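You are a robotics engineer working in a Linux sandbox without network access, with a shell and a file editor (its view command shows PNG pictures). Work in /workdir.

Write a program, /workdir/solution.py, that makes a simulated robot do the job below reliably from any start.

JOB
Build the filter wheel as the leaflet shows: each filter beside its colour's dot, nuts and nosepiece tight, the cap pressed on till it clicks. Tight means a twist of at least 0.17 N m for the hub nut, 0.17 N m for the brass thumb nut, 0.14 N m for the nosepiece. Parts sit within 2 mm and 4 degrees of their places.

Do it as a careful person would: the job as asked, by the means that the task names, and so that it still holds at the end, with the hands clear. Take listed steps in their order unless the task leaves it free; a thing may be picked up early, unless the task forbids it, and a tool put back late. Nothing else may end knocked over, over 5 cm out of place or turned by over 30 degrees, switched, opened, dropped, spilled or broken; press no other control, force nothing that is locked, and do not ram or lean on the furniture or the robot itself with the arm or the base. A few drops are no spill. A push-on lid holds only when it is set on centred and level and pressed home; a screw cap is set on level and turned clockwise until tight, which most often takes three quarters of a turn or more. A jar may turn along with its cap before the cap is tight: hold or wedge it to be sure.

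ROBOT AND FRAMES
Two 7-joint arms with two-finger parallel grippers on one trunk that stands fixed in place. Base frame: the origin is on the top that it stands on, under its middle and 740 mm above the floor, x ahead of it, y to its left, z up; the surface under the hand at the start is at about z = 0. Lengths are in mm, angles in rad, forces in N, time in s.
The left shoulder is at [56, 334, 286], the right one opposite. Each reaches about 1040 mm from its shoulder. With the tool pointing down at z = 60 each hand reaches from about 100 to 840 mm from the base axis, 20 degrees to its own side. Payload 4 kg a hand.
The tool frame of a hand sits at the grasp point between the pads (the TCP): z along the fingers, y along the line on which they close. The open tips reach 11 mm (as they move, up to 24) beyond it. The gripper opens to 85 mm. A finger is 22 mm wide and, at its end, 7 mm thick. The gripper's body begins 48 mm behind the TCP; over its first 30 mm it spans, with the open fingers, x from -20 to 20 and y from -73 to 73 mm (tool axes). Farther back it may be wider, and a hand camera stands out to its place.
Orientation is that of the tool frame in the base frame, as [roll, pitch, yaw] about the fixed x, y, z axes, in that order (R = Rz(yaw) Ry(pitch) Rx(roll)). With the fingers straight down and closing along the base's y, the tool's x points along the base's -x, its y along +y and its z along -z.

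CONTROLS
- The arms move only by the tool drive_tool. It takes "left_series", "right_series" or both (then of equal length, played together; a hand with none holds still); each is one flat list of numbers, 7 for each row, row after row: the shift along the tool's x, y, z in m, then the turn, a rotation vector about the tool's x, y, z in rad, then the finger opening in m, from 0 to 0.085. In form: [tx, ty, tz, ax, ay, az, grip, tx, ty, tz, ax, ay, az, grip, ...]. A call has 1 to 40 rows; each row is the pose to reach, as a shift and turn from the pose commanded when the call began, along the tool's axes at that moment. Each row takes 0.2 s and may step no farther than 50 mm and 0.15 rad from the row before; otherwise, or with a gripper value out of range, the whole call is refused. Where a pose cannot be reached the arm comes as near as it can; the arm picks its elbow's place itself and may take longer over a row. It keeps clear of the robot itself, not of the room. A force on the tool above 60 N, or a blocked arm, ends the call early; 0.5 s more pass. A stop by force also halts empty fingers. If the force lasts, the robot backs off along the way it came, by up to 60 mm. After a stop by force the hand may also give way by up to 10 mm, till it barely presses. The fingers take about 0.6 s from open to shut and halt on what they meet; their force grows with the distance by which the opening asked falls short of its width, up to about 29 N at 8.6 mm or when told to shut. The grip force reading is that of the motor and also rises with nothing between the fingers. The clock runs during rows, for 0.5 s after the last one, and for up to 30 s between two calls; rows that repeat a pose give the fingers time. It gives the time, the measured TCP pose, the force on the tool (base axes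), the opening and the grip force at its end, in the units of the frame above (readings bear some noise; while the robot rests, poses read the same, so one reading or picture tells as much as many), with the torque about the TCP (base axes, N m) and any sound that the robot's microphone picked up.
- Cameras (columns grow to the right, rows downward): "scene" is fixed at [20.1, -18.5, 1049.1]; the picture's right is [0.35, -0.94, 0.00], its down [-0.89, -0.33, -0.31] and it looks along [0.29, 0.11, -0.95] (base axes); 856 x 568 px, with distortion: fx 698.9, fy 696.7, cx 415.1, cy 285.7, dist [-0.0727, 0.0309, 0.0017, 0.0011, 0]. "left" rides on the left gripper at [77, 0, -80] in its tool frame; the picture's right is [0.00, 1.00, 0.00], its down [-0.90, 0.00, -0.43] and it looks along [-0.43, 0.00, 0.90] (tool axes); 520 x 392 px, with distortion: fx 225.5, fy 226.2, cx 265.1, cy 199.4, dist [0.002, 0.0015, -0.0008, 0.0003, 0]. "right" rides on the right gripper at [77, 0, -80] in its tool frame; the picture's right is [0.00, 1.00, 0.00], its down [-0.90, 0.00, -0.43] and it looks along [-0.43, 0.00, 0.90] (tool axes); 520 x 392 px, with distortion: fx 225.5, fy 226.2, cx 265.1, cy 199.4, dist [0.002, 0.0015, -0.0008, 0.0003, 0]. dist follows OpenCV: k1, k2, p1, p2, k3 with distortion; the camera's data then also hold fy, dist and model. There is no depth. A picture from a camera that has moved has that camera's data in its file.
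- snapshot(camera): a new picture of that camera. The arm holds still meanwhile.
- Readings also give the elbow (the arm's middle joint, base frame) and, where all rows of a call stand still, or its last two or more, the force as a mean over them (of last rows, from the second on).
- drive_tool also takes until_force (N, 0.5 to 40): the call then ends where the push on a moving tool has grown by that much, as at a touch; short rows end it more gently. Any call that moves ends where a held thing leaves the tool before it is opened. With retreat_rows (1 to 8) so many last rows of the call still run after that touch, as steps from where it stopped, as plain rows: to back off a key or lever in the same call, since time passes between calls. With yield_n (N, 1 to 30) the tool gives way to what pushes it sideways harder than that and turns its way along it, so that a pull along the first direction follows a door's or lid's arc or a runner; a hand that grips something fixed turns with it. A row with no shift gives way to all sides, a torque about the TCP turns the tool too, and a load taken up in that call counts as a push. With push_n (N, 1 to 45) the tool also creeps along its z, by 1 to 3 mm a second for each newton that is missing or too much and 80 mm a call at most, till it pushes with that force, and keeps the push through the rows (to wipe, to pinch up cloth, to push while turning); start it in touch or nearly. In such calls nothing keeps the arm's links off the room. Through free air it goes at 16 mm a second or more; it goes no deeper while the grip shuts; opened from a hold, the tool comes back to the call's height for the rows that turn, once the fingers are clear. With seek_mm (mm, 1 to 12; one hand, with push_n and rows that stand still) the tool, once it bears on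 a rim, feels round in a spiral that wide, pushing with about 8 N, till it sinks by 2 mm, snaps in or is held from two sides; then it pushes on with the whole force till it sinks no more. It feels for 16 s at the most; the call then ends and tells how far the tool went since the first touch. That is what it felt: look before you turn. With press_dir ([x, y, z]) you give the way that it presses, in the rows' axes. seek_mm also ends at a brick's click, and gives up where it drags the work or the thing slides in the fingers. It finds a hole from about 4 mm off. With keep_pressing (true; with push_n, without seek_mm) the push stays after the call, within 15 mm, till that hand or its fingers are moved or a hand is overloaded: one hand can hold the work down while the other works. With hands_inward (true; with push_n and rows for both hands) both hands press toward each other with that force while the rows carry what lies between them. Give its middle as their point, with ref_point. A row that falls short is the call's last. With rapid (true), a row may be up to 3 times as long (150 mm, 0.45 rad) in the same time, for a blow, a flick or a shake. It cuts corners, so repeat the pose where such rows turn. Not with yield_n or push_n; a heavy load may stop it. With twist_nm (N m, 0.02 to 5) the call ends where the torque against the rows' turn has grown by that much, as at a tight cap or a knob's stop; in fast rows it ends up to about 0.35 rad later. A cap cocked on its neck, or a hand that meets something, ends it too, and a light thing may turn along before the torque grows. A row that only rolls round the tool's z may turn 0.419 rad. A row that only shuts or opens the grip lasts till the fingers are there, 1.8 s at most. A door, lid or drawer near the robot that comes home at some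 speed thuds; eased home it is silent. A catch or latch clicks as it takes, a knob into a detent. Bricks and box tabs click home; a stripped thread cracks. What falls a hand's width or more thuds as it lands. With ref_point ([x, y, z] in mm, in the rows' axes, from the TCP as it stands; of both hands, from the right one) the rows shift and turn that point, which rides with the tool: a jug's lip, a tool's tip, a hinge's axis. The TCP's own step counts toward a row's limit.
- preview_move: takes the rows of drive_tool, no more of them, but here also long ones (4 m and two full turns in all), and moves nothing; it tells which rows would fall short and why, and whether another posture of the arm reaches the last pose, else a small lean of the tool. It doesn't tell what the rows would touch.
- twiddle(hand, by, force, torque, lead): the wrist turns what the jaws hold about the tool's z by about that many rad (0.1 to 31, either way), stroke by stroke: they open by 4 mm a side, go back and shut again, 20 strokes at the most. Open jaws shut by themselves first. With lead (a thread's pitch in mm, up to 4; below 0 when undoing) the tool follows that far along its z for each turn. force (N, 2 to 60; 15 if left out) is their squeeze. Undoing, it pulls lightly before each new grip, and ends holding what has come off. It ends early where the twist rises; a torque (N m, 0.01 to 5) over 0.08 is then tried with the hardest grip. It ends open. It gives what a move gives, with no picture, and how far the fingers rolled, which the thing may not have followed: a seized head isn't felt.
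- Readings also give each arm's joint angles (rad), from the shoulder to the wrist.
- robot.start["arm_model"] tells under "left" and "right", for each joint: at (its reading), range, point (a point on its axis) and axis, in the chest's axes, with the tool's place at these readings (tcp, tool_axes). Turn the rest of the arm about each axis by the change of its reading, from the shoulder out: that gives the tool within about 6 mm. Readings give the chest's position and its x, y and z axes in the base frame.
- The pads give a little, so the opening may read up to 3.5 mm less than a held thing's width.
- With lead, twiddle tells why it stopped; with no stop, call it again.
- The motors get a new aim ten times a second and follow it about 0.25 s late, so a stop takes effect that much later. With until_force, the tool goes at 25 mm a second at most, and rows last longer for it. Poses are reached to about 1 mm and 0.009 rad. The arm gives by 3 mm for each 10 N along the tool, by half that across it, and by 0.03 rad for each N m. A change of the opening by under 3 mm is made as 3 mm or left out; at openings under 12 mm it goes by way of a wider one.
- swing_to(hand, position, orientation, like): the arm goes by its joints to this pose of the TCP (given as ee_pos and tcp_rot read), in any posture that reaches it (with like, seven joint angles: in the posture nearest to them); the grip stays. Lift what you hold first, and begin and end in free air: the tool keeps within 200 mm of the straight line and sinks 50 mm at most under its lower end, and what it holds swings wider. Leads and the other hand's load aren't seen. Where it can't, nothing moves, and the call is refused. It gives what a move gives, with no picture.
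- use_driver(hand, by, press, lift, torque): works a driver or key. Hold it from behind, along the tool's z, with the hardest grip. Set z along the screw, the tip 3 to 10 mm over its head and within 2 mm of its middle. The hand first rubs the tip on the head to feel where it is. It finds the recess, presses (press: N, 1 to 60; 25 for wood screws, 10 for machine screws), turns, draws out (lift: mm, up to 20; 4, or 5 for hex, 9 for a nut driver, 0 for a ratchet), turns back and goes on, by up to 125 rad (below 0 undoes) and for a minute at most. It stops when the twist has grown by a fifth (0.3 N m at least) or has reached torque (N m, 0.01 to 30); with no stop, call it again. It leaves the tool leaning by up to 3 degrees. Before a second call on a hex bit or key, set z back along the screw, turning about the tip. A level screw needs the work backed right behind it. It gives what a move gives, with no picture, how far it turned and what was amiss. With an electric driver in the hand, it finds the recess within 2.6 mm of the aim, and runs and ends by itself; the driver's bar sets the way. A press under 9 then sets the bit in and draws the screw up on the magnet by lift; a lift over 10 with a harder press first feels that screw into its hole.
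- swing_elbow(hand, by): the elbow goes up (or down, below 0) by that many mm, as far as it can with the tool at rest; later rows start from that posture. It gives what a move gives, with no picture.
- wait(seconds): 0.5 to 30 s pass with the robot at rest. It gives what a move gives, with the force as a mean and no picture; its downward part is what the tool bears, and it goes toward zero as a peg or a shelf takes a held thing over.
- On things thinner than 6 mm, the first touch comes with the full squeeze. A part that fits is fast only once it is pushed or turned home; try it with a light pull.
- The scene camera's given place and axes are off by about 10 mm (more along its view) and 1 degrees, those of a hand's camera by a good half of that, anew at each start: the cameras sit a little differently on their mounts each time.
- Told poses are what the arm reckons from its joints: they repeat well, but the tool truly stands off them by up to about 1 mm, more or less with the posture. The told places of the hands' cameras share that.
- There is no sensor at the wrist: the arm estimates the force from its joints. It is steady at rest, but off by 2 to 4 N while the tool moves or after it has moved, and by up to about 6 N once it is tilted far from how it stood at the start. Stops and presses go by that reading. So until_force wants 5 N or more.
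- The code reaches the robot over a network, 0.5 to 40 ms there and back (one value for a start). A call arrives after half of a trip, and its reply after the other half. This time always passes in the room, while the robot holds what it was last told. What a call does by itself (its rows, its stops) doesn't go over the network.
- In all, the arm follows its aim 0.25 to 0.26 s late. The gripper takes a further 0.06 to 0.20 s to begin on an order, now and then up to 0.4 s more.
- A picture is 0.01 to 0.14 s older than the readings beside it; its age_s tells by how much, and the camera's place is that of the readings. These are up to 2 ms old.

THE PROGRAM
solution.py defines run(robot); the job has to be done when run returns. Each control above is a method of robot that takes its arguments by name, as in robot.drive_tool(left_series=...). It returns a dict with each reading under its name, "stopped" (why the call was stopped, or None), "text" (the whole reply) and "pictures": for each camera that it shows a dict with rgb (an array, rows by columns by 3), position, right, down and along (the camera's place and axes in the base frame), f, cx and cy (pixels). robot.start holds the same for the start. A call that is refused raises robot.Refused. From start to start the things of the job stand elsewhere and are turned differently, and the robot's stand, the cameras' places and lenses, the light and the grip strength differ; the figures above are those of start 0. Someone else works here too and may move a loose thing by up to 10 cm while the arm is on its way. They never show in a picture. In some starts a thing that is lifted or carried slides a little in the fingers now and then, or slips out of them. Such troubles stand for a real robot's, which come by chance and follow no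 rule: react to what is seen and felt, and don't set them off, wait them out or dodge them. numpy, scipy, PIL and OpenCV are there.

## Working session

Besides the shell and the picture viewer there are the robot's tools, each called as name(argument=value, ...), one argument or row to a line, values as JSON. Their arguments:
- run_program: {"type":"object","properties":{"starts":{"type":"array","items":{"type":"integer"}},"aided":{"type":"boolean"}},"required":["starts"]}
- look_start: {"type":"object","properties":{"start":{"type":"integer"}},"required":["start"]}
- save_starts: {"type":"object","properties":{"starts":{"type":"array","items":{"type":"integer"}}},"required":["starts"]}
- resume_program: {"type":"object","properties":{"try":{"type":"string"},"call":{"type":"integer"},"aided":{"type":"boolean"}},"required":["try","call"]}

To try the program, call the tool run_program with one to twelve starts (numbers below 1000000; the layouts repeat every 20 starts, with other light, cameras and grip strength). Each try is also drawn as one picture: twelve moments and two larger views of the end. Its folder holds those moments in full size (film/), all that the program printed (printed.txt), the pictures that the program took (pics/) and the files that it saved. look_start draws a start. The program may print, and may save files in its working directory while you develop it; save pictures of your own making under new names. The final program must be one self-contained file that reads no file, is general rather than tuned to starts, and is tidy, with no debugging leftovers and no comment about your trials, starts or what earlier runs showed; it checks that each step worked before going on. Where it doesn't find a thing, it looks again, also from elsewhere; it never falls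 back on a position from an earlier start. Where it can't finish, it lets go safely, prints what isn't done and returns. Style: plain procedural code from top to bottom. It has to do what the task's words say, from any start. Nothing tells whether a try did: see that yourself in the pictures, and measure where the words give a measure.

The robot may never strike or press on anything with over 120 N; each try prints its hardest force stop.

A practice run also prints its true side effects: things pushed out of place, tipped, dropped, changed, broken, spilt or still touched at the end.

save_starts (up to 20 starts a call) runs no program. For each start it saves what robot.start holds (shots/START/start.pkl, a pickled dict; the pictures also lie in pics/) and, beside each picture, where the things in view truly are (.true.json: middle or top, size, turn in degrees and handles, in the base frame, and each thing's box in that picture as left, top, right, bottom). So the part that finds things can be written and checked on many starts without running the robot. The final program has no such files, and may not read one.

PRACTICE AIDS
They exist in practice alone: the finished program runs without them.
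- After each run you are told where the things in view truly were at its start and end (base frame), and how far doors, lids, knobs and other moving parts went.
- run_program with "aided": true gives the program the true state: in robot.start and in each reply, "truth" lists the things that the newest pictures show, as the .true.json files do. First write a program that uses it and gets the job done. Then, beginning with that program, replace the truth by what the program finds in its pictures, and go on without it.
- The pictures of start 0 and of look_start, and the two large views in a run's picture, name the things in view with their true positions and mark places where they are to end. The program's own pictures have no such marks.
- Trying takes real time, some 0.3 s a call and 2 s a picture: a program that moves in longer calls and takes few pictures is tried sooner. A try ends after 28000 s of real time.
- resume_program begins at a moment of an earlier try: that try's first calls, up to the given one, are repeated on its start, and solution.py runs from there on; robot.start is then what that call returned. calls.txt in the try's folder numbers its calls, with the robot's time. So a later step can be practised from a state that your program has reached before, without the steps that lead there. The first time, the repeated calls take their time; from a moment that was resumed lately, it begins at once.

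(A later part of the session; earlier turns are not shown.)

```bash
cd /workdir && cat src/40_see.py src/45_fallen.py
```

```text
# ---------------------------------------------------------------- what the parts look like

# The colour inside an edge less the colour outside it; EITHER takes any contrast.
LIGHT, DARK, EITHER = np.ones(3) / 3, -np.ones(3) / 3, np.zeros(3)
# An edge shows while the cosine between its outward normal and the way to the camera lies in this range.
# Seen from well behind, an edge hides the shadow at its foot.
NEAR, FAR, WELL_BEHIND, ALL_ROUND = (0, 1), (-1, 0), (-1, -0.12), (-1, 1)
CHROMA = np.array([[1, -0.5, -0.5], [0, 0.866, -0.866]])


def tint(name):
    hue = np.radians(HUE[name][0])
    return np.array([np.cos(hue), np.sin(hue)]) @ CHROMA


def spoke(radius, degrees):
    return radius * np.cos(np.radians(degrees)), radius * np.sin(np.radians(degrees))


def circle(middle, z, radius, count, tone, side=ALL_ROUND, arc=(0, 360)):
    """Points on a round edge, as rows of x, y, z, the outward normal's x and y, side and tone."""
    x, y = spoke(1, arc[0] + (arc[1] - arc[0]) * (np.arange(count) + 0.5) / count)
    return np.c_[middle[0] + radius * x, middle[1] + radius * y, 0 * x + z, x, y, np.tile([*side, *tone], (count, 1))]


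def segment(start, end, z, count, tone, side=ALL_ROUND):
    """The same for a straight edge with its outside on the right."""
    x, y = np.linspace(start, end, count).T
    along = np.subtract(end, start) / np.linalg.norm(np.subtract(end, start))
    return np.c_[x, y, np.tile([z, along[1], -along[0], *side, *tone], (count, 1))]


AXIS, WINDOW, POSTS = (0, 0), (0, -40), ((72, 0), (-72, 0))
BASE_SIDES = [((-68, -68.1), (68, -68.1)), ((82.1, -54), (82.1, 54)),
              ((68, 68.1), (-68, 68.1)), ((-82.1, 54), (-82.1, -54))]
EDGES = {name: np.vstack(edges) for name, edges in {
    "base": [circle(WINDOW, 18, 14.1, 32, LIGHT), circle(WINDOW, 18, 11.9, 32, DARK), circle((0, 16), 18, 2.5, 10, LIGHT)]
    + [segment(*ends, 17.1, 24, DARK, WELL_BEHIND) for ends in BASE_SIDES],
    "carousel": [circle(AXIS, 6, 58, 72, LIGHT)]
    + [circle(spoke(40, angle), 6, 12.25, 20, DARK) for angle in FILTERS.values()]
    + [circle(spoke(18.8, angle), 6, 4.4, 10, tint(name)) for name, angle in FILTERS.items()],
    "keeper": [circle(AXIS, 3, 56, 72, DARK, FAR), circle(AXIS, 0, 56, 72, DARK, NEAR), circle((0, 7.45), 13, 2.2, 8, LIGHT)]
    + [circle(spoke(40, angle), z, 10.4, 20, LIGHT, side) for angle in FILTERS.values() for z, side in ((3, NEAR), (0, FAR))],
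    "cover": [circle(AXIS, 28, 63, 90, tint("cover"), FAR), circle(AXIS, 0, 63, 90, tint("cover"), NEAR),
              circle(WINDOW, 33.5, 17.8, 36, -tint("cover"), NEAR), circle(WINDOW, 33.5, 17.8, 36, LIGHT, FAR),
              circle(WINDOW, 33.5, 14.7, 36, DARK)]
    + [circle(post, 28, 9, 16, tint("cover"), FAR, (way - 85, way + 85)) for post, way in zip(POSTS, (0, 180))]
    + [circle(post, 28, 3.4, 12, -tint("cover"), NEAR) for post in POSTS],
    "hub nut": [circle(AXIS, 10.7, 10.5, 36, EITHER), circle(AXIS, 10.7, 3.5, 18, DARK)],
    "thumb nut": [circle(AXIS, 11.7, 10.5, 36, EITHER), circle(AXIS, 11.7, 3.5, 18, DARK)],
    "nosepiece": [circle(AXIS, 39.2, 15.8, 36, EITHER), circle(AXIS, 39.8, 11.9, 48, DARK)],
    "cap": [circle(AXIS, 13.3, 18.9, 54, tint("cap"))],
    **{name: [circle(AXIS, 15.8, 13.8, 48, tint(name))] for name in FILTERS},
}.items()}
# The ring by which a part is searched for (middle, z, radius), and the radius at which its colour is read.
RING = {"base": (WINDOW, 18, 13, 7), "carousel": (AXIS, 6, 58, 55), "keeper": (AXIS, 3, 56, 53),
        "cover": (AXIS, 28, 63, 59), "hub nut": (AXIS, 11, 11, 7), "thumb nut": (AXIS, 12, 11, 7),
        "nosepiece": (AXIS, 40, 13.5, 13.5), "cap": (AXIS, 14, 19, 15),
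        **{name: (AXIS, 16.5, 14, 12) for name in FILTERS}}
# The marks that tell the six like turns of a disc apart: place and colour.
MARKS = {"carousel": [((*spoke(18.8, angle), 6), tint(name)) for name, angle in FILTERS.items()],
         "keeper": [((0, 7.45, 13), LIGHT)]}
# The radii of the bores in the small parts' bottom and top faces.
BORES = {"hub nut": (3.5, 3.5), "thumb nut": (3.5, 3.5), "nosepiece": (11.9, 11.9), "cap": (16.2, 0),
         **{name: (9.7, 10.8) for name in FILTERS}}
KEYED = ("base", "carousel", "keeper", "cover")


# ---------------------------------------------------------------- pictures

def told_mount(hand, picture):
    camera = frame(picture["position"])
    camera[:3, :3] = Rotation.from_matrix(np.array([picture[key] for key in ("right", "down", "along")]).T).as_matrix()
    return np.linalg.inv(tool(hand)) @ camera


def look(robot, hand):
    """A picture from a hand's camera, with what is needed to measure in it."""
    picture = robot.snapshot(camera=hand)["pictures"][hand]
    image = cv2.GaussianBlur(picture["rgb"].astype(np.float32), (0, 0), 0.6)
    if hand not in mount:
        mount[hand] = told_mount(hand, picture)
        balance[hand] = 110 / np.median(image[:200, 100:-100], (0, 1))
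    return {"hand": hand, "lens": picture, "image": image * balance[hand].astype(np.float32), "tool": tool(hand),
            "width": readings[hand + "_opening"], "held": held[hand]}


def eye(view):
    return view["tool"] @ mount[view["hand"]]


def project(view, points):
    camera, lens = eye(view), view["lens"]
    local = (points - camera[:3, 3]) @ camera[:3, :3]
    depth = np.maximum(local[..., 2], 1.0)
    x, y = np.clip(local[..., 0] / depth, -2, 2), np.clip(local[..., 1] / depth, -2, 2)
    k1, k2, p1, p2 = lens["dist"][:4]
    square = x * x + y * y
    scale = 1 + square * (k1 + k2 * square)
    return np.stack([lens["cx"] + lens["f"] * (x * scale + 2 * p1 * x * y + p2 * (square + 2 * x * x)),
                     lens["cy"] + lens["fy"] * (y * scale + 2 * p2 * x * y + p1 * (square + 2 * y * y))], -1)


def sample(view, pixels):
    grid = pixels.astype(np.float32).reshape(len(pixels), -1, 2)
    colours = cv2.remap(view["image"], grid, None, cv2.INTER_CUBIC, borderMode=cv2.BORDER_REPLICATE)
    return colours.reshape(*pixels.shape[:-1], 3)


def in_picture(view, points):
    """Which points lie in the picture and not behind the gripper."""
    pixels = project(view, points)
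    free = ((pixels > 4) & (pixels < np.array(view["image"].shape[1::-1]) - 5)).all(-1)
    back = np.linalg.inv(view["tool"])
    camera = apply(back, eye(view)[:3, 3])
    rays = apply(back, points) - camera
    tip, half = tip_reach(view["width"]), view["width"] / 2
    boxes = [((-22, -75, -80), (22, 75, -44))]
    for sign in (1, -1):
        boxes += [((-12.5, sign * (half - 1), tip - 40), (12.5, sign * (half + 11), tip + 1.5)),
                  ((-16, sign * (half + 4), tip - 60), (16, sign * (half + 26), tip - 27)),
                  ((-21, sign * (half / 2 + 2), -50), (21, sign * (half / 2 + 52), tip - 42))]
    for corners in boxes:
        one, other = ((corner - camera) / (rays + 1e-9) for corner in corners)
        free &= np.minimum(one, other).max(-1) > np.minimum(np.maximum(one, other).min(-1), 1)
    return free


def hidden_by(name, pose, camera, points, own=False, margin=0.5):
    """Which points a part hides from the camera; its own edges are not hidden by the piece that they lie on."""
    back = np.linalg.inv(pose)
    points, camera = apply(back, points), apply(back, camera)
    rays = camera - points + 1e-6
    hidden = np.zeros(points.shape[:-1], bool)
    for x, y, radius, bottom, top in BULK[name]:
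        low, high = np.sort([np.clip((z - points[..., 2]) / rays[..., 2], 0, 1) for z in (bottom, top)], 0)
        spokes = points[..., :2] - (x, y)
        nearest = np.clip(-(spokes * rays[..., :2]).sum(-1) / (rays[..., :2] ** 2).sum(-1), low, high)
        crossed = np.linalg.norm(spokes + nearest[..., None] * rays[..., :2], axis=-1) < radius + margin
        crossed &= (high - low) * np.linalg.norm(rays, axis=-1) > 1.2
        hidden |= crossed & ~(own & (np.linalg.norm(spokes, axis=-1) < radius + 1))
    return hidden


def in_sight(view, name, pose, points):
    """Which points round a part are hidden neither by the gripper nor by the other parts."""
    free = in_picture(view, points)
    others = [(other, place) for other, place in scene() if apart(place, pose) < 170]
    if view["held"]:
        others.append((view["held"][0], view["tool"] @ view["held"][1]))
    for other, place in others:
        if other != name or np.linalg.norm(place[:3, 3] - pose[:3, 3]) > 30 and name == "thumb nut":
            free &= ~hidden_by(other, place, eye(view)[:3, 3], points)
    return free


def visible(view, name, pose, points):
    """Which points on a part show in the view."""
    return in_sight(view, name, pose, points) & ~hidden_by(name, pose, eye(view)[:3, 3], points, own=True)


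# ---------------------------------------------------------------- measuring a part by its edges

def pictured(view, points, tangents):
    """Where edge points lie in the picture, and the edge's normals there."""
    pixels = project(view, points)
    along = project(view, points + 0.1 * tangents) - pixels
    return pixels, along[:, ::-1] * (-1, 1) / (np.linalg.norm(along, axis=1)[:, None] + 1e-9)


def edges_in(view, name, pose):
    """The edge points that show on a part which is the right way up: in space, in the picture, normals and tones."""
    model = EDGES[name]
    points = apply(pose, model[:, :3])
    normals = model[:, 3:5] @ pose[:3, :2].T
    rays = eye(view)[:3, 3] - points
    facing = (rays * normals).sum(1) / np.linalg.norm(rays, axis=1)
    shown = (model[:, 5] < facing) & (facing < model[:, 6]) & visible(view, name, pose, points)
    return points[shown], *pictured(view, points[shown], np.cross(pose[:3, 2], normals[shown])), model[shown, 7:]


def outline(name, pose, camera):
    """The rims and sides that show on a round part, however it lies: points, tangents and tones."""
    seen_from = apply(np.linalg.inv(pose), camera)
    distance, towards = np.hypot(*seen_from[:2]), bearing(seen_from)
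    edges = []
    for _, _, radius, bottom, top in BULK[name][~BULK[name][:, :2].any(1)]:
        angles = np.linspace(0, 2 * np.pi, 30 if radius < 30 else 60, endpoint=False)
        side_shows = distance * np.cos(angles - towards) > radius
        for z, way in ((bottom, -1), (top, 1)):
            face_shows = way * (seen_from[2] - z) > 0
            edges += [(radius - 0.2, angle, z, way, 0, 0) for angle in angles[side_shows | face_shows]]
        if distance > 1.5 * radius:
            edges += [(radius, towards + way * np.arccos(radius / distance), z, 0, -way, 0)
                      for way in (-1, 1) for z in np.arange(bottom + 1.5, top - 1, 2.5)]
    for radius, z, way in zip(BORES.get(name, ()), (0, height_of(name)), (-1, 1)):
        if radius and way * (seen_from[2] - z) > 0.3 * distance:
            edges += [(radius, angle, z, way, 0, name not in FILTERS or z == 0) for angle in angles[::1 if radius > 5 else 2]]
    radius, angle, z, around, along, bore = np.array(edges).T
    points = apply(pose, np.c_[radius * np.cos(angle), radius * np.sin(angle), z])
    tangents = np.c_[-around * np.sin(angle), around * np.cos(angle), along] @ pose[:3, :3].T
    shown = ~hidden_by(name, pose, camera, points, margin=-0.7)
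    points -= 0.3 * np.outer(around, pose[:3, 2])
    return points[shown], tangents[shown], np.outer(bore, DARK)[shown]

def outline_in(view, name, pose):
    points, tangents, tones = outline(name, pose, eye(view)[:3, 3])
    shown = in_sight(view, name, pose, points)
    return points[shown], *pictured(view, points[shown], tangents[shown]), tones[shown]


def find_edges(view, pixels, across, tones, reach):
    """How far along its normal each point finds its edge, and how clear that edge is (0 to 1)."""
    steps = np.arange(-reach - 1, reach + 1.01, 0.5)
    spots = pixels[:, None] + steps[:, None] * across[:, None]
    aside = 0.7 * across[:, None, ::-1] * (1, -1)
    profiles = (sample(view, spots + aside) + sample(view, spots - aside)) / 2
    drops = profiles[:, :-2] - profiles[:, 2:]
    any_change = np.hypot(drops.mean(2), np.linalg.norm(drops @ CHROMA.T, axis=2))
    contrast = np.where(tones.any(1)[:, None], (drops * tones[:, None]).sum(2), any_change)
    before, middle, after = contrast[:, :-2], contrast[:, 1:-1], contrast[:, 2:]
    peaks = np.where((middle >= before) & (middle >= after), middle, 0) * (1 - 0.5 * (steps[2:-2] / reach) ** 2)
    best = np.arange(len(pixels)), peaks.argmax(1)
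    bend = np.minimum(before[best] - 2 * middle[best] + after[best], -1e-6)
    offsets = steps[2:-2][best[1]] + np.clip(0.25 * (before[best] - after[best]) / bend, -0.25, 0.25)
    return offsets, np.clip((peaks[best] - 2) / 8, 0, 1)


def motions(pivot, points):
    """How the points move for a shift along, and a turn about, each axis of the pivot (a turn of 1 is 0.01 rad)."""
    axes = pivot[:3, :3].T
    return np.array([np.broadcast_to(axis, points.shape) for axis in axes]
                    + [0.01 * np.cross(axis, points - pivot[:3, 3]) for axis in axes])


def fit(name, pose, views, free="xy", reaches=(5, 3, 2, 1.5), edges=edges_in, calibrate=False):
    """Moves the part's pose till its edges lie on those in the views; gives it with the share that do.

    free names what may change: the place (x, y, z), the tilt (a, b) and, of a keyed part, the turn.
    With calibrate, the mount of the views' camera is fitted too. Bright faces look a little larger
    than they are; that swell is one more unknown, so that it is not taken for nearness.
    """
    loose = np.array([axis in free for axis in "xyzab"] + [name in KEYED] + [calibrate] * 6)
    damping = np.diag([0.03] * loose.sum() + [6.0])
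    for reach in reaches:
        slopes, offsets, clearness = [], [], []
        for view in views:
            points, pixels, across, tones = edges(view, name, pose)
            if len(points) >= 8:
                moves = np.concatenate([motions(pose, points), -motions(eye(view), points)])[loose]
                shifts = ((project(view, points + 0.01 * moves) - pixels) * across).sum(2).T / 0.01
                slopes.append(np.c_[shifts, np.where(tones.sum(1) < -0.5, -1, 1)])
                found = find_edges(view, pixels, across, tones, reach)
                offsets.append(found[0])
                clearness.append(found[1])
        if not slopes:
            return pose, 0.0
        slopes, offsets, clearness = np.vstack(slopes), np.concatenate(offsets), np.concatenate(clearness)
        misses, change = offsets, np.zeros(12)
        for softness in (reach, reach / 2, reach / 4, reach / 4):
            weighted = slopes.T * clearness / (1 + (misses / softness) ** 2)
            solution = np.linalg.solve(weighted @ slopes + damping, weighted @ offsets)
            solution[-1] = np.clip(solution[-1], -0.6, 0.6)
            misses, change[loose] = offsets - slopes @ solution, solution[:-1]
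        pose = pose @ frame(change[:3], 0.01 * change[3:6])
        if calibrate:
            mount[views[0]["hand"]] = mount[views[0]["hand"]] @ frame(change[6:9], 0.01 * change[9:])
    return pose, float((clearness * (np.abs(misses) < 0.9)).sum() / (len(misses) + 4))


# ---------------------------------------------------------------- finding parts that stand on the table

def grain_of(image):
    """An image's edges as complex numbers: the size tells how clear they are, half the angle which way they face."""
    slope = (cv2.Sobel(image, -1, 1, 0) + 1j * cv2.Sobel(image, -1, 0, 1)) / 8
    return (slope ** 2).mean(2) / ((np.abs(slope) ** 2).mean(2) + 12)


def ring_places(name, views):
    """The places on the table where the views show most of the part's ring."""
    _, z, radius, _ = RING[name]
    cell, margin = 1.5, radius + 6
    x, y = np.meshgrid(*(np.arange(low - margin, high + margin, cell) for low, high in zip(*TABLE)))
    points = np.stack([x, y, 0 * x + z], -1)
    grain, seen = np.zeros(x.shape, complex), np.zeros(x.shape)
    for view in views:
        camera = eye(view)[:3, 3]
        near = np.hypot(x - camera[0], y - camera[1]) < 1.2 * camera[2]
        if near.any():
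            part = np.ix_(near.any(1), near.any(0))
            weight = near[part] & in_picture(view, points[part])
            if view["held"]:
                weight &= ~hidden_by(view["held"][0], view["tool"] @ view["held"][1], camera, points[part])
            grain[part] += weight * grain_of(sample(view, project(view, points[part])))
            seen[part] += weight
    span = np.arange(-int(margin / cell), int(margin / cell) + 1) * cell
    spokes = span[None] + 1j * span[:, None] + 1e-9
    band = np.exp(-0.5 * ((np.abs(spokes) - radius) / 1.2) ** 2)
    band /= band.sum()
    kernel = band * (spokes / np.abs(spokes)) ** 2
    score = cv2.filter2D(grain.real, -1, kernel.real) + cv2.filter2D(grain.imag, -1, kernel.imag)
    score /= cv2.filter2D(seen, -1, band) + 0.4
    peaks = np.argwhere((score == cv2.dilate(score, np.ones((13, 13)))) & (score > 0.1))
    return [points[row, column, :2] for row, column in sorted(peaks, key=lambda peak: -score[tuple(peak)])[:40]]


def colours_at(name, pose, views, points):
    points = apply(pose, points)
    return np.vstack([sample(view, project(view, points))[visible(view, name, pose, points)] for view in views])


def hues(name, colours):
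    """Which colours are strong ones, and how far their hues are off the part's, as a share of its leeway."""
    chroma = colours @ CHROMA.T / (colours.mean(-1)[..., None] + 20)
    hue, leeway = np.radians(HUE.get(name, (0, 180)))
    return np.linalg.norm(chroma, axis=-1) > 0.2, wrap(np.arctan2(chroma[..., 1], chroma[..., 0]) - hue) / leeway


def has_colour(name, place, views):
    """Whether the ring at this place has the part's colour, or none if the part is grey."""
    middle, z, _, radius = RING[name]
    strong, misses = hues(name, colours_at(name, upright(*(place - middle)), views, circle(middle, z, radius, 24, EITHER)[:, :3]))
    if len(strong) < 6:
        return False
    return strong.mean() > 0.3 and abs(np.median(misses[strong])) < 1 if name in HUE else strong.mean() < 0.25


def recognise(name, ring, views, free):
    """The part's pose if its ring lies over this frame, and the share of its edges that the views bear out."""
    turns = np.radians(np.arange(0, 60 if name in MARKS else 360, 10)) if name in KEYED else [0]
    poses = [ring @ upright(0, 0, 0, turn) @ np.linalg.inv(upright(*RING[name][0])) for turn in turns]
    reaches = (7, 3, 1.5) if name in KEYED else (3, 2, 1.5)
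    pose, share = max((fit(name, pose, views, free, reaches) for pose in poses), key=lambda result: result[1])
    if name in MARKS:
        poses = [pose @ upright(0, 0, 0, turn) for turn in np.arange(6) * np.pi / 3]
        pose = max(poses, key=lambda pose: marks_match(name, pose, views))
        pose, share = fit(name, pose, views, free, (2, 1.5))
    return pose, share


def marks_match(name, pose, views):
    return sum((colours_at(name, pose, views, np.array([point])) @ tone).sum() for point, tone in MARKS[name])


def find(name, views, free="xy"):
    """The poses at which the views show such a part, with their scores, the best first."""
    places = [place for place in ring_places(name, views) if has_colour(name, place, views)]
    found = [recognise(name, upright(*place), views, free) for place in places[:2 if name in KEYED else 8]]
    return sorted(found, key=lambda result: -result[1])


# ---------------------------------------------------------------- finding parts however they lie

def attitudes(name):
    """The ways in which a part may lie about its middle, most of them on its side; the large ones can only tilt."""
    tilts = [(0, 1), (7, 6), (14, 12), (21, 18), (28, 24), (35, 30)] if name in KEYED else \
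        [(0, 1), (30, 6), (62, 14), (92, 30), (120, 10), (150, 6), (180, 1)]
    return [frame(turn=(*spoke(np.radians(tilt), 360 * k / count), 0)) @ frame((0, 0, -height_of(name) / 2))
            for tilt, count in tilts for k in range(count)]


def leaning(pose):
    """How far a part is from lying on a face or on its side, in degrees."""
    tilt = np.degrees(tilt_of(pose))
    return min(tilt, 180 - tilt, max(abs(tilt - 80) - 12, 0))


def unrest(name, pose):
    """How far a part is from resting: it touches the table or other parts, and on the table alone it can't lean."""
    lowest, bulk = bottom_of(name, pose), obstacles()
    to_parts = max(gaps(part_balls(name, pose)[:, :3], bulk).min() - 3 - BULK[name][0, 2] / 8, 0)
    sunk = 0 if name in KEYED else -gaps(middle_of(name, pose)[None], bulk[bulk[:, 2] > 6])[0] - 1
    return max(min(max(abs(lowest), leaning(pose) / 4), to_parts + max(-lowest, 0)), 2 * sunk - 4)


def clues(name, view):
    """How near each pixel is to an edge that faces one of eight ways, and where the view has the look of the part."""
    grain = grain_of(view["image"])
    facing = np.maximum((grain[..., None] * np.exp(-2j * np.pi * np.arange(8) / 8)).real, 0).astype(np.float32)
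    facing = cv2.GaussianBlur(cv2.dilate(facing ** 2, np.ones((3, 3))), (0, 0), 1)
    strong, misses = hues(name, view["image"])
    like = strong & (np.abs(misses) < 1.3) if name in HUE else ~strong & (np.abs(grain) > 0.7 * (name not in KEYED))
    size = int(np.ceil(2 * view["lens"]["f"] * BULK[name][0, 2] / eye(view)[2, 3]))
    return facing, cv2.blur(like.astype(float), (size, size)) > 0.2


def lookup(image, pixels, *layer):
    columns, rows = np.moveaxis(np.clip(np.rint(pixels), 0, np.array(image.shape[1::-1]) - 1).astype(int), -1, 0)
    return image[(rows, columns, *layer)]


def rough_poses(name, views, maps, middles):
    """For each attitude, the place among these middles where the part's outline lies best on edges, with its score."""
    radius, half = BULK[name][0, 2], height_of(name) / 2
    tops, bulk = middles + (0, 0, min(radius, half)), obstacles()
    room = gaps(tops, bulk[bulk[:, 2] > 4])
    propped = room < min(radius, half) + np.hypot(radius, half)
    likely = (room > 2) & (propped | (middles[:, 2] < np.hypot(radius, half) + 2)) & (beyond(middles) < 90)
    middles, tops, propped = middles[likely], tops[likely], propped[likely]
    if not len(middles):
        return []
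    shown = np.array([in_sight(view, name, frame(middles[0]), tops) for view in views])
    pixels = np.array([project(view, middles) for view in views])
    like = np.array([lookup(likeness, spots) for (_, likeness), spots in zip(maps, pixels)])
    likely = ((shown & like).sum(0) >= 2) & (like | ~shown).all(0)
    centre, results = middles.mean(0), []
    for attitude in attitudes(name):
        over_table = middles[:, 2] + bottom_of(name, attitude)
        tried = likely & (over_table > -2.5) & (propped | (over_table < 2.5) & (leaning(attitude) < 8))
        if tried.any():
            scores = 0
            for view, (facing, _), weights, spots in zip(views, maps, shown[:, tried], pixels[:, tried]):
                rim, across = pictured(view, *outline(name, shifted(attitude, centre), eye(view)[:3, 3])[:2])
                ways = np.rint(np.arctan2(across[:, 1], across[:, 0]) * 8 / np.pi).astype(int) % 8
                on_edges = lookup(facing, spots[:, None] + rim - project(view, centre), ways).mean(1)
                scores += weights * on_edges / (shown[:, tried].sum(0) + 1)
            results.append((shifted(attitude, middles[tried][scores.argmax()]), scores.max()))
    return results


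def weigh(name, pose, views):
    """Fits a part's outline; gives its pose, the share of the outline that is borne out, and by how many points that wins."""
    pose, share = fit(name, pose, views, "xyzab", (4, 3, 2, 1.5), outline_in)
    count = sum(len(outline_in(view, name, pose)[0]) for view in views)
    return pose, share, (share - 0.35) * count - 15 * max(unrest(name, pose) - 1.5, 0)


def find_lying(name, views, place, radius):
    """The poses, in any attitude, at which the views show such a part within the radius of a place, the best first."""
    maps, found = [clues(name, view) for view in views], []
    block = np.mgrid[-15:15:3, -15:15:3, 5:105:3].reshape(3, -1).T + (*place[:2], 0)
    corners = np.arange(-(radius // 30), radius // 30 + 1) * 30
    for x in corners:
        for y in corners[np.hypot(x, corners) <= radius]:
            rough = sorted(rough_poses(name, views, maps, block + (x, y, 0)), key=lambda result: -result[1])
            found += [weigh(name, pose, views) for pose, score in rough[:6 if radius >= 30 else 20] if score > 0.2]
    flips = [frame((0, 0, height_of(name) + along), (np.pi, 0, 0)) for along in (-3.5, 0, 3.5) if name not in KEYED]
    for pose, _, _ in sorted(found, key=lambda result: -result[2])[:5]:
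        found += [weigh(name, pose @ change, views) for change in [np.eye(4)] + flips]
    distinct, taken = [], [pose for other, pose in scene() if other == name]
    for result in sorted(found, key=lambda result: -result[2]):
        if all(np.linalg.norm(middle_of(name, result[0]) - middle_of(name, pose)) > 14 for pose in taken):
            distinct.append(result)
            taken.append(result[0])
    return distinct
```

```bash
cd /workdir && cat src/50_know.py; cat dev/rec.py
```

```text
# ---------------------------------------------------------------- keeping track of the parts

def add_thing(name, pose, lost=False, failed=()):
    things.append({"name": name, "pose": pose, "lost": lost, "failed": list(failed)})


def forget(thing):
    things[:] = [other for other in things if other is not thing]


def known(name):
    return [thing for thing in things if thing["name"] == name and not thing["lost"]]


def the_base():
    return next(thing for thing in things if thing["name"] == "base")


def pose_of(name):
    return next(pose for other, pose in scene() if other == name)


def missing():
    """The names of the parts that are neither on the base, nor in a hand, nor known on the table."""
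    names = [thing["name"] for thing in things if not thing["lost"]] + [name for name, _ in fitted]
    names += [load[0] for load in held.values() if load]
    return [name for name in BULK if names.count(name) < (2 if name == "thumb nut" else 1)]


def overlaps(name, pose):
    own = bulk_of(name, pose)
    others = np.vstack([ROBOT_BULK] + [bulk_of(thing["name"], thing["pose"]) for thing in things if not thing["lost"]])
    gaps = np.linalg.norm(own[:, None, :2] - others[:, :2], axis=2) - own[:, None, 2] - others[:, 2]
    return gaps[:, others[:, 3] < 10].min() < -8


def confirmed(name, pose, views):
    """The leaflet pictures the parts, so where it may be in the way two views have to agree on a part."""
    shares = [fit(name, pose, [view], "", (1.5,))[1] for view in views]
    return sum(share > 0.4 for share in shares) >= (2 if pose[0, 3] > LEAFLET_FOOT else 1)


def discover(names, views):
    """Searches the views for these parts standing on the table, the large ones first."""
    for name in sorted(names, key=lambda name: -BULK[name][0][2]):
        for pose, score in find(name, views):
            if score > 0.6 and name in missing() and not overlaps(name, pose) and confirmed(name, pose, views):
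                add_thing(name, pose)
                dbg("found", name, pz(pose), score)


def refresh(view):
    """Checks that the loose parts in plain view still stand where they did."""
    camera = eye(view)
    for thing in things:
        name, pose = thing["name"], thing["pose"]
        if name != "base" and standing(pose) and apart(pose, camera) < 0.9 * camera[2, 3]:
            rim = apply(pose, circle(RING[name][0], RING[name][1], RING[name][2] + 2, 24, EITHER)[:, :3])
            if visible(view, name, pose, rim).mean() > 0.8:
                now, share = fit(name, pose, [view], "xy", (7, 4, 2, 1.5))
                if share < 0.4:
                    thing["lost"] = True
                    dbg("lost", name, pz(pose), share)
                elif apart(now, pose) > 3:
                    thing["pose"] = now


def scan(robot, hand, x):
    """Pictures along a line across the hand's side of the table."""
    poses = [tool_down((x, SIDE[hand] * y, 200), -SIDE[hand] * np.pi / 2) for y in (380, 240, 100, -40)]
    return [look(robot, hand) for pose in poses if in_reach(hand, pose) and travel(robot, hand, pose)]


def base_sightings(views):
    """The views that show the base, each after the pose at which it does: the clearest, and those that agree with it."""
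    found = [(share, pose, view) for view in views for pose, share in find("base", [view], free="xyz")[:1]]
    found.sort(key=lambda result: -result[0])
    return [(pose, view) for share, pose, view in found
            if share > max(found[0][0] - 0.2, 0.6) and np.linalg.norm(pose[:3, 3] - found[0][1][:3, 3]) < 60]


def agree_on_base(hand, sightings):
    """Shifts the camera on its mount so that the sightings fall together on the table; gives the base's pose."""
    first = sightings[0][0]
    slopes = np.vstack([np.c_[np.eye(3)[:, :2], -view["tool"][:3, :3]] for _, view in sightings])
    misses = np.concatenate([pose[:3, 3] - (*first[:2, 3], 0) for pose, _ in sightings])
    change = np.linalg.solve(slopes.T @ slopes + 0.05 * np.eye(5), slopes.T @ misses)
    mount[hand] = shifted(mount[hand], change[2:])
    return upright(*(first[:2, 3] + change[:2]), 0, heading(first))


def calibrate(robot, hand, turn=0.0):
    """Finds the base and learns from it how the hand's camera sits on its mount; gives the pictures taken, or None."""
    mount.pop(hand, None)
    views, close = [], []
    for x in (330, 450, 240):
        views += scan(robot, hand, x)
        sightings = base_sightings(views)
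        if sightings:
            break
    else:
        return None
    place = sightings[0][0][:2, 3]
    out = place - SHOULDER[hand][:2]
    for roll, back, z in ((-1.5, 10, 105), (0, 50, 105), (0, 0, 190), (1.5, 10, 105)):
        goal = tool_down((*place, z), bearing(out) + SIDE[hand] * (roll + turn)) @ frame((-back, 0, 0))
        if travel(robot, hand, goal if in_reach(hand, goal) else shifted(goal, (*(60 * out / np.linalg.norm(out)), 0))):
            close.append(look(robot, hand))
    base = agree_on_base(hand, base_sightings(close) or sightings)
    base, share = fit("base", base, close, "xy", (10, 6, 4, 2, 1.5), calibrate=True)
    base, overall = fit("base", base, close + views, "xy", (4, 3, 2, 2), calibrate=True)
    dbg("calibrated", hand, pz(base), share, overall, mount[hand][:3, 3])
    if min(share, overall) < 0.75 or len(close) < 3:
        return None
    if known("base"):
        offset[hand] = pose_of("base")[:3, 3] - base[:3, 3]
        return [{**view, "tool": shifted(view["tool"], offset[hand])} for view in views]
    add_thing("base", base)
    return views


def look_round(robot, place, height):
    """Pictures of a place from three sides, by the hand that has it more comfortably in reach, else by the other too."""
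    views = []
    for hand in sorted(HANDS, key=lambda hand: abs(np.linalg.norm(place[:2] - SHOULDER[hand][:2]) - 360)):
        park(robot, OTHER[hand])
        out = place[:2] - SHOULDER[hand][:2]
        middle = SHOULDER[hand][:2] + out * np.clip(np.linalg.norm(out), 270, 620) / np.linalg.norm(out)
        for roll in (0, 1.7, -1.7):
            goal = tool_down((max(middle[0], 170), middle[1], height), bearing(out) + roll)
            goal = shifted(goal, (0, 0, headroom(hand, goal)))
            for _ in range(10):
                if trespass(goal, hand_balls(85)) > 5:
                    goal = shifted(goal, (-15, 0, 0) if goal[1, 3] > WALL + 120 else (0, 15, 0))
            if in_reach(hand, goal) and travel(robot, hand, goal):
                if opening[hand] < 85:
                    set_fingers(robot, hand, 85)
                views.append(look(robot, hand))
        if len(views) >= 2:
            break
    return views


def examine(robot, name, pose, views):
    """Takes a closer look at what may be a fallen part; gives its pose, and by how many points the pictures bear it out."""
    if name in KEYED:
        pose, share = recognise(name, pose, views, "xyzab")
        return pose, 200 * (share - 0.3)
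    middle = middle_of(name, pose)
    found = find_lying(name, look_round(robot, middle, max(middle[2] + 55, 80)), middle, 0)
    return found[0][::2] if found else (pose, 0)


def search(robot, name, place, failed=()):
    """Looks for a part round a place, however it lies; tells whether it was found."""
    views, count = look_round(robot, place, 190), len(things)
    if name in KEYED:
        discover([name], views)
    if len(things) > count:
        return True
    best, surest = None, 25
    for pose, _, evidence in find_lying(name, views, place, 90 if name in KEYED else 130)[:3]:
        dbg("  candidate", name, middle_of(name, pose), np.degrees(tilt_of(pose)), _, evidence)
        if evidence > -20 and surest < 50:
            pose, evidence = examine(robot, name, pose, views)
            dbg("  examined", name, middle_of(name, pose), np.degrees(tilt_of(pose)), evidence)
            if evidence > surest:
                best, surest = pose, evidence
    if best is None:
        return False
    if best[2, 3] < 4 and tilt_of(best) < (0.05 if name in KEYED else 0.25):
        best = upright(*middle_of(name, best)[:2], 0, heading(best))
    add_thing(name, best, failed=failed if np.linalg.norm(best[:2, 3] - place[:2]) < 20 else ())
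    return True


def find_base_again(robot):
    """Measures the base, which may have been pushed, by its sides."""
    base = the_base()
    views = look_round(robot, base["pose"][:3, 3], 190)
    starts = [base["pose"] @ upright(x, y, 0, turn) for x in range(-60, 61, 30) for y in range(-60, 61, 30) for turn in (-0.3, 0, 0.3)]
    results = []
    for base["pose"] in starts + [base["pose"]]:
        results.append(fit("base", base["pose"], views, "xy", (16, 10, 6, 4, 2, 1.5)))
    pose, share = max(results, key=lambda result: result[1])
    dbg(" base again", pz(pose), share)
    if share > 0.5:
        base["pose"], base["lost"] = pose, False


def search_table(robot, name):
    """Looks for a part all over the table, from the base outwards; tells whether it was found."""
    find_base_again(robot)
    middle = pose_of("base")[:3, 3]
    places = [middle] + [np.array([x, y, 0.0]) for x in (200, 420) for y in range(-400, 401, 200)]
    return any(search(robot, name, place) for place in sorted(places, key=lambda place: np.linalg.norm(place - middle)))


def find_lost(robot):
    """Looks for each part that isn't where it was, round the place where it was last."""
    for thing in [thing for thing in things if thing["lost"]]:
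        if thing["name"] == "base":
            find_base_again(robot)
        else:
            forget(thing)
            search(robot, thing["name"], thing["pose"][:3, 3], thing["failed"])


# ======== development wrapper (not part of the final program) ========
_out = open('debug.txt', 'w')
_print = print
def print(*a):
    _print(*a, file=_out, flush=True)
    if str(a[0]).startswith(('Not', 'cpu')): _print(*a)
import pickle as _pk, time as _tm, traceback as _tb
_run = run
_log = []
class _Rec:
    def __init__(s, r): s.r = r; s.start = r.start; s.Refused = r.Refused; s._keep('start', {}, r.start)
    def _keep(s, n, kw, rep):
        d = dict(rep)
        d['pictures'] = {c: {**p, 'rgb': cv2.imencode('.png', p['rgb'])[1]} for c, p in rep.get('pictures', {}).items()}
        _log.append((n, kw, d))
    def __getattr__(s, n):
        def f(**kw):
            try: rep = getattr(s.r, n)(**kw)
            except s.Refused as e:
                print('   REFUSED', n, e); _log.append((n, kw, 'refused ' + str(e))); raise
            s._keep(n, kw, rep)
            t = [l for l in rep['text'].split('\n') if not l.startswith(('left_', 'right_', 'chest', 'time_s', 'left joints', 'right joints', 'truth', 'head pan'))]
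            t = [l.replace('the force on the tool changed by as much as was asked; the commanded pose now lies on the row\'s line, as far along as the tool got', 'force') for l in t]
            if (t or rep['stopped']) and n not in ('snapshot',) and not (n == 'swing_elbow' and not rep['stopped']): print('   #%d %s t=%s' % (len(_log) - 1, n, rep.get('time_s')), ' | '.join(t)[:400])
            return rep
        return f
def dbg(*a):
    print('[%d]' % (len(_log) - 1), *[np.round(x, 2) if isinstance(x, (np.ndarray, float)) else x for x in a])
def run(robot):
    np.set_printoptions(precision=2, suppress=True, linewidth=170)
    t0 = _tm.process_time()
    try: _run(_Rec(robot))
    finally:
        _pk.dump(_log, open('log.pkl', 'wb')); print('cpu', round(_tm.process_time() - t0, 1))
def pz(p): return np.r_[p[:3,3],np.degrees(turn_of(upright(0,0,0,-heading(p))@p)[:2]),np.degrees(heading(p))]
_states={}
def keep():
    _states[len(_log)-1]=_pk.dumps(dict(readings={k:v for k,v in readings.items() if k!='pictures'},opening=opening,offset=offset,mount=mount,balance=balance,held=held,breadth=breadth,sighting=sighting,things=things,fitted=fitted))
    _pk.dump(_states,open('states.pkl','wb')); dbg('state kept')
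def restore(b):
    import base64
    for k,v in _pk.loads(base64.b64decode(b)).items():
        g=globals()[k]
        if isinstance(g,dict): g.update(v)
        else: g[:]=v
```

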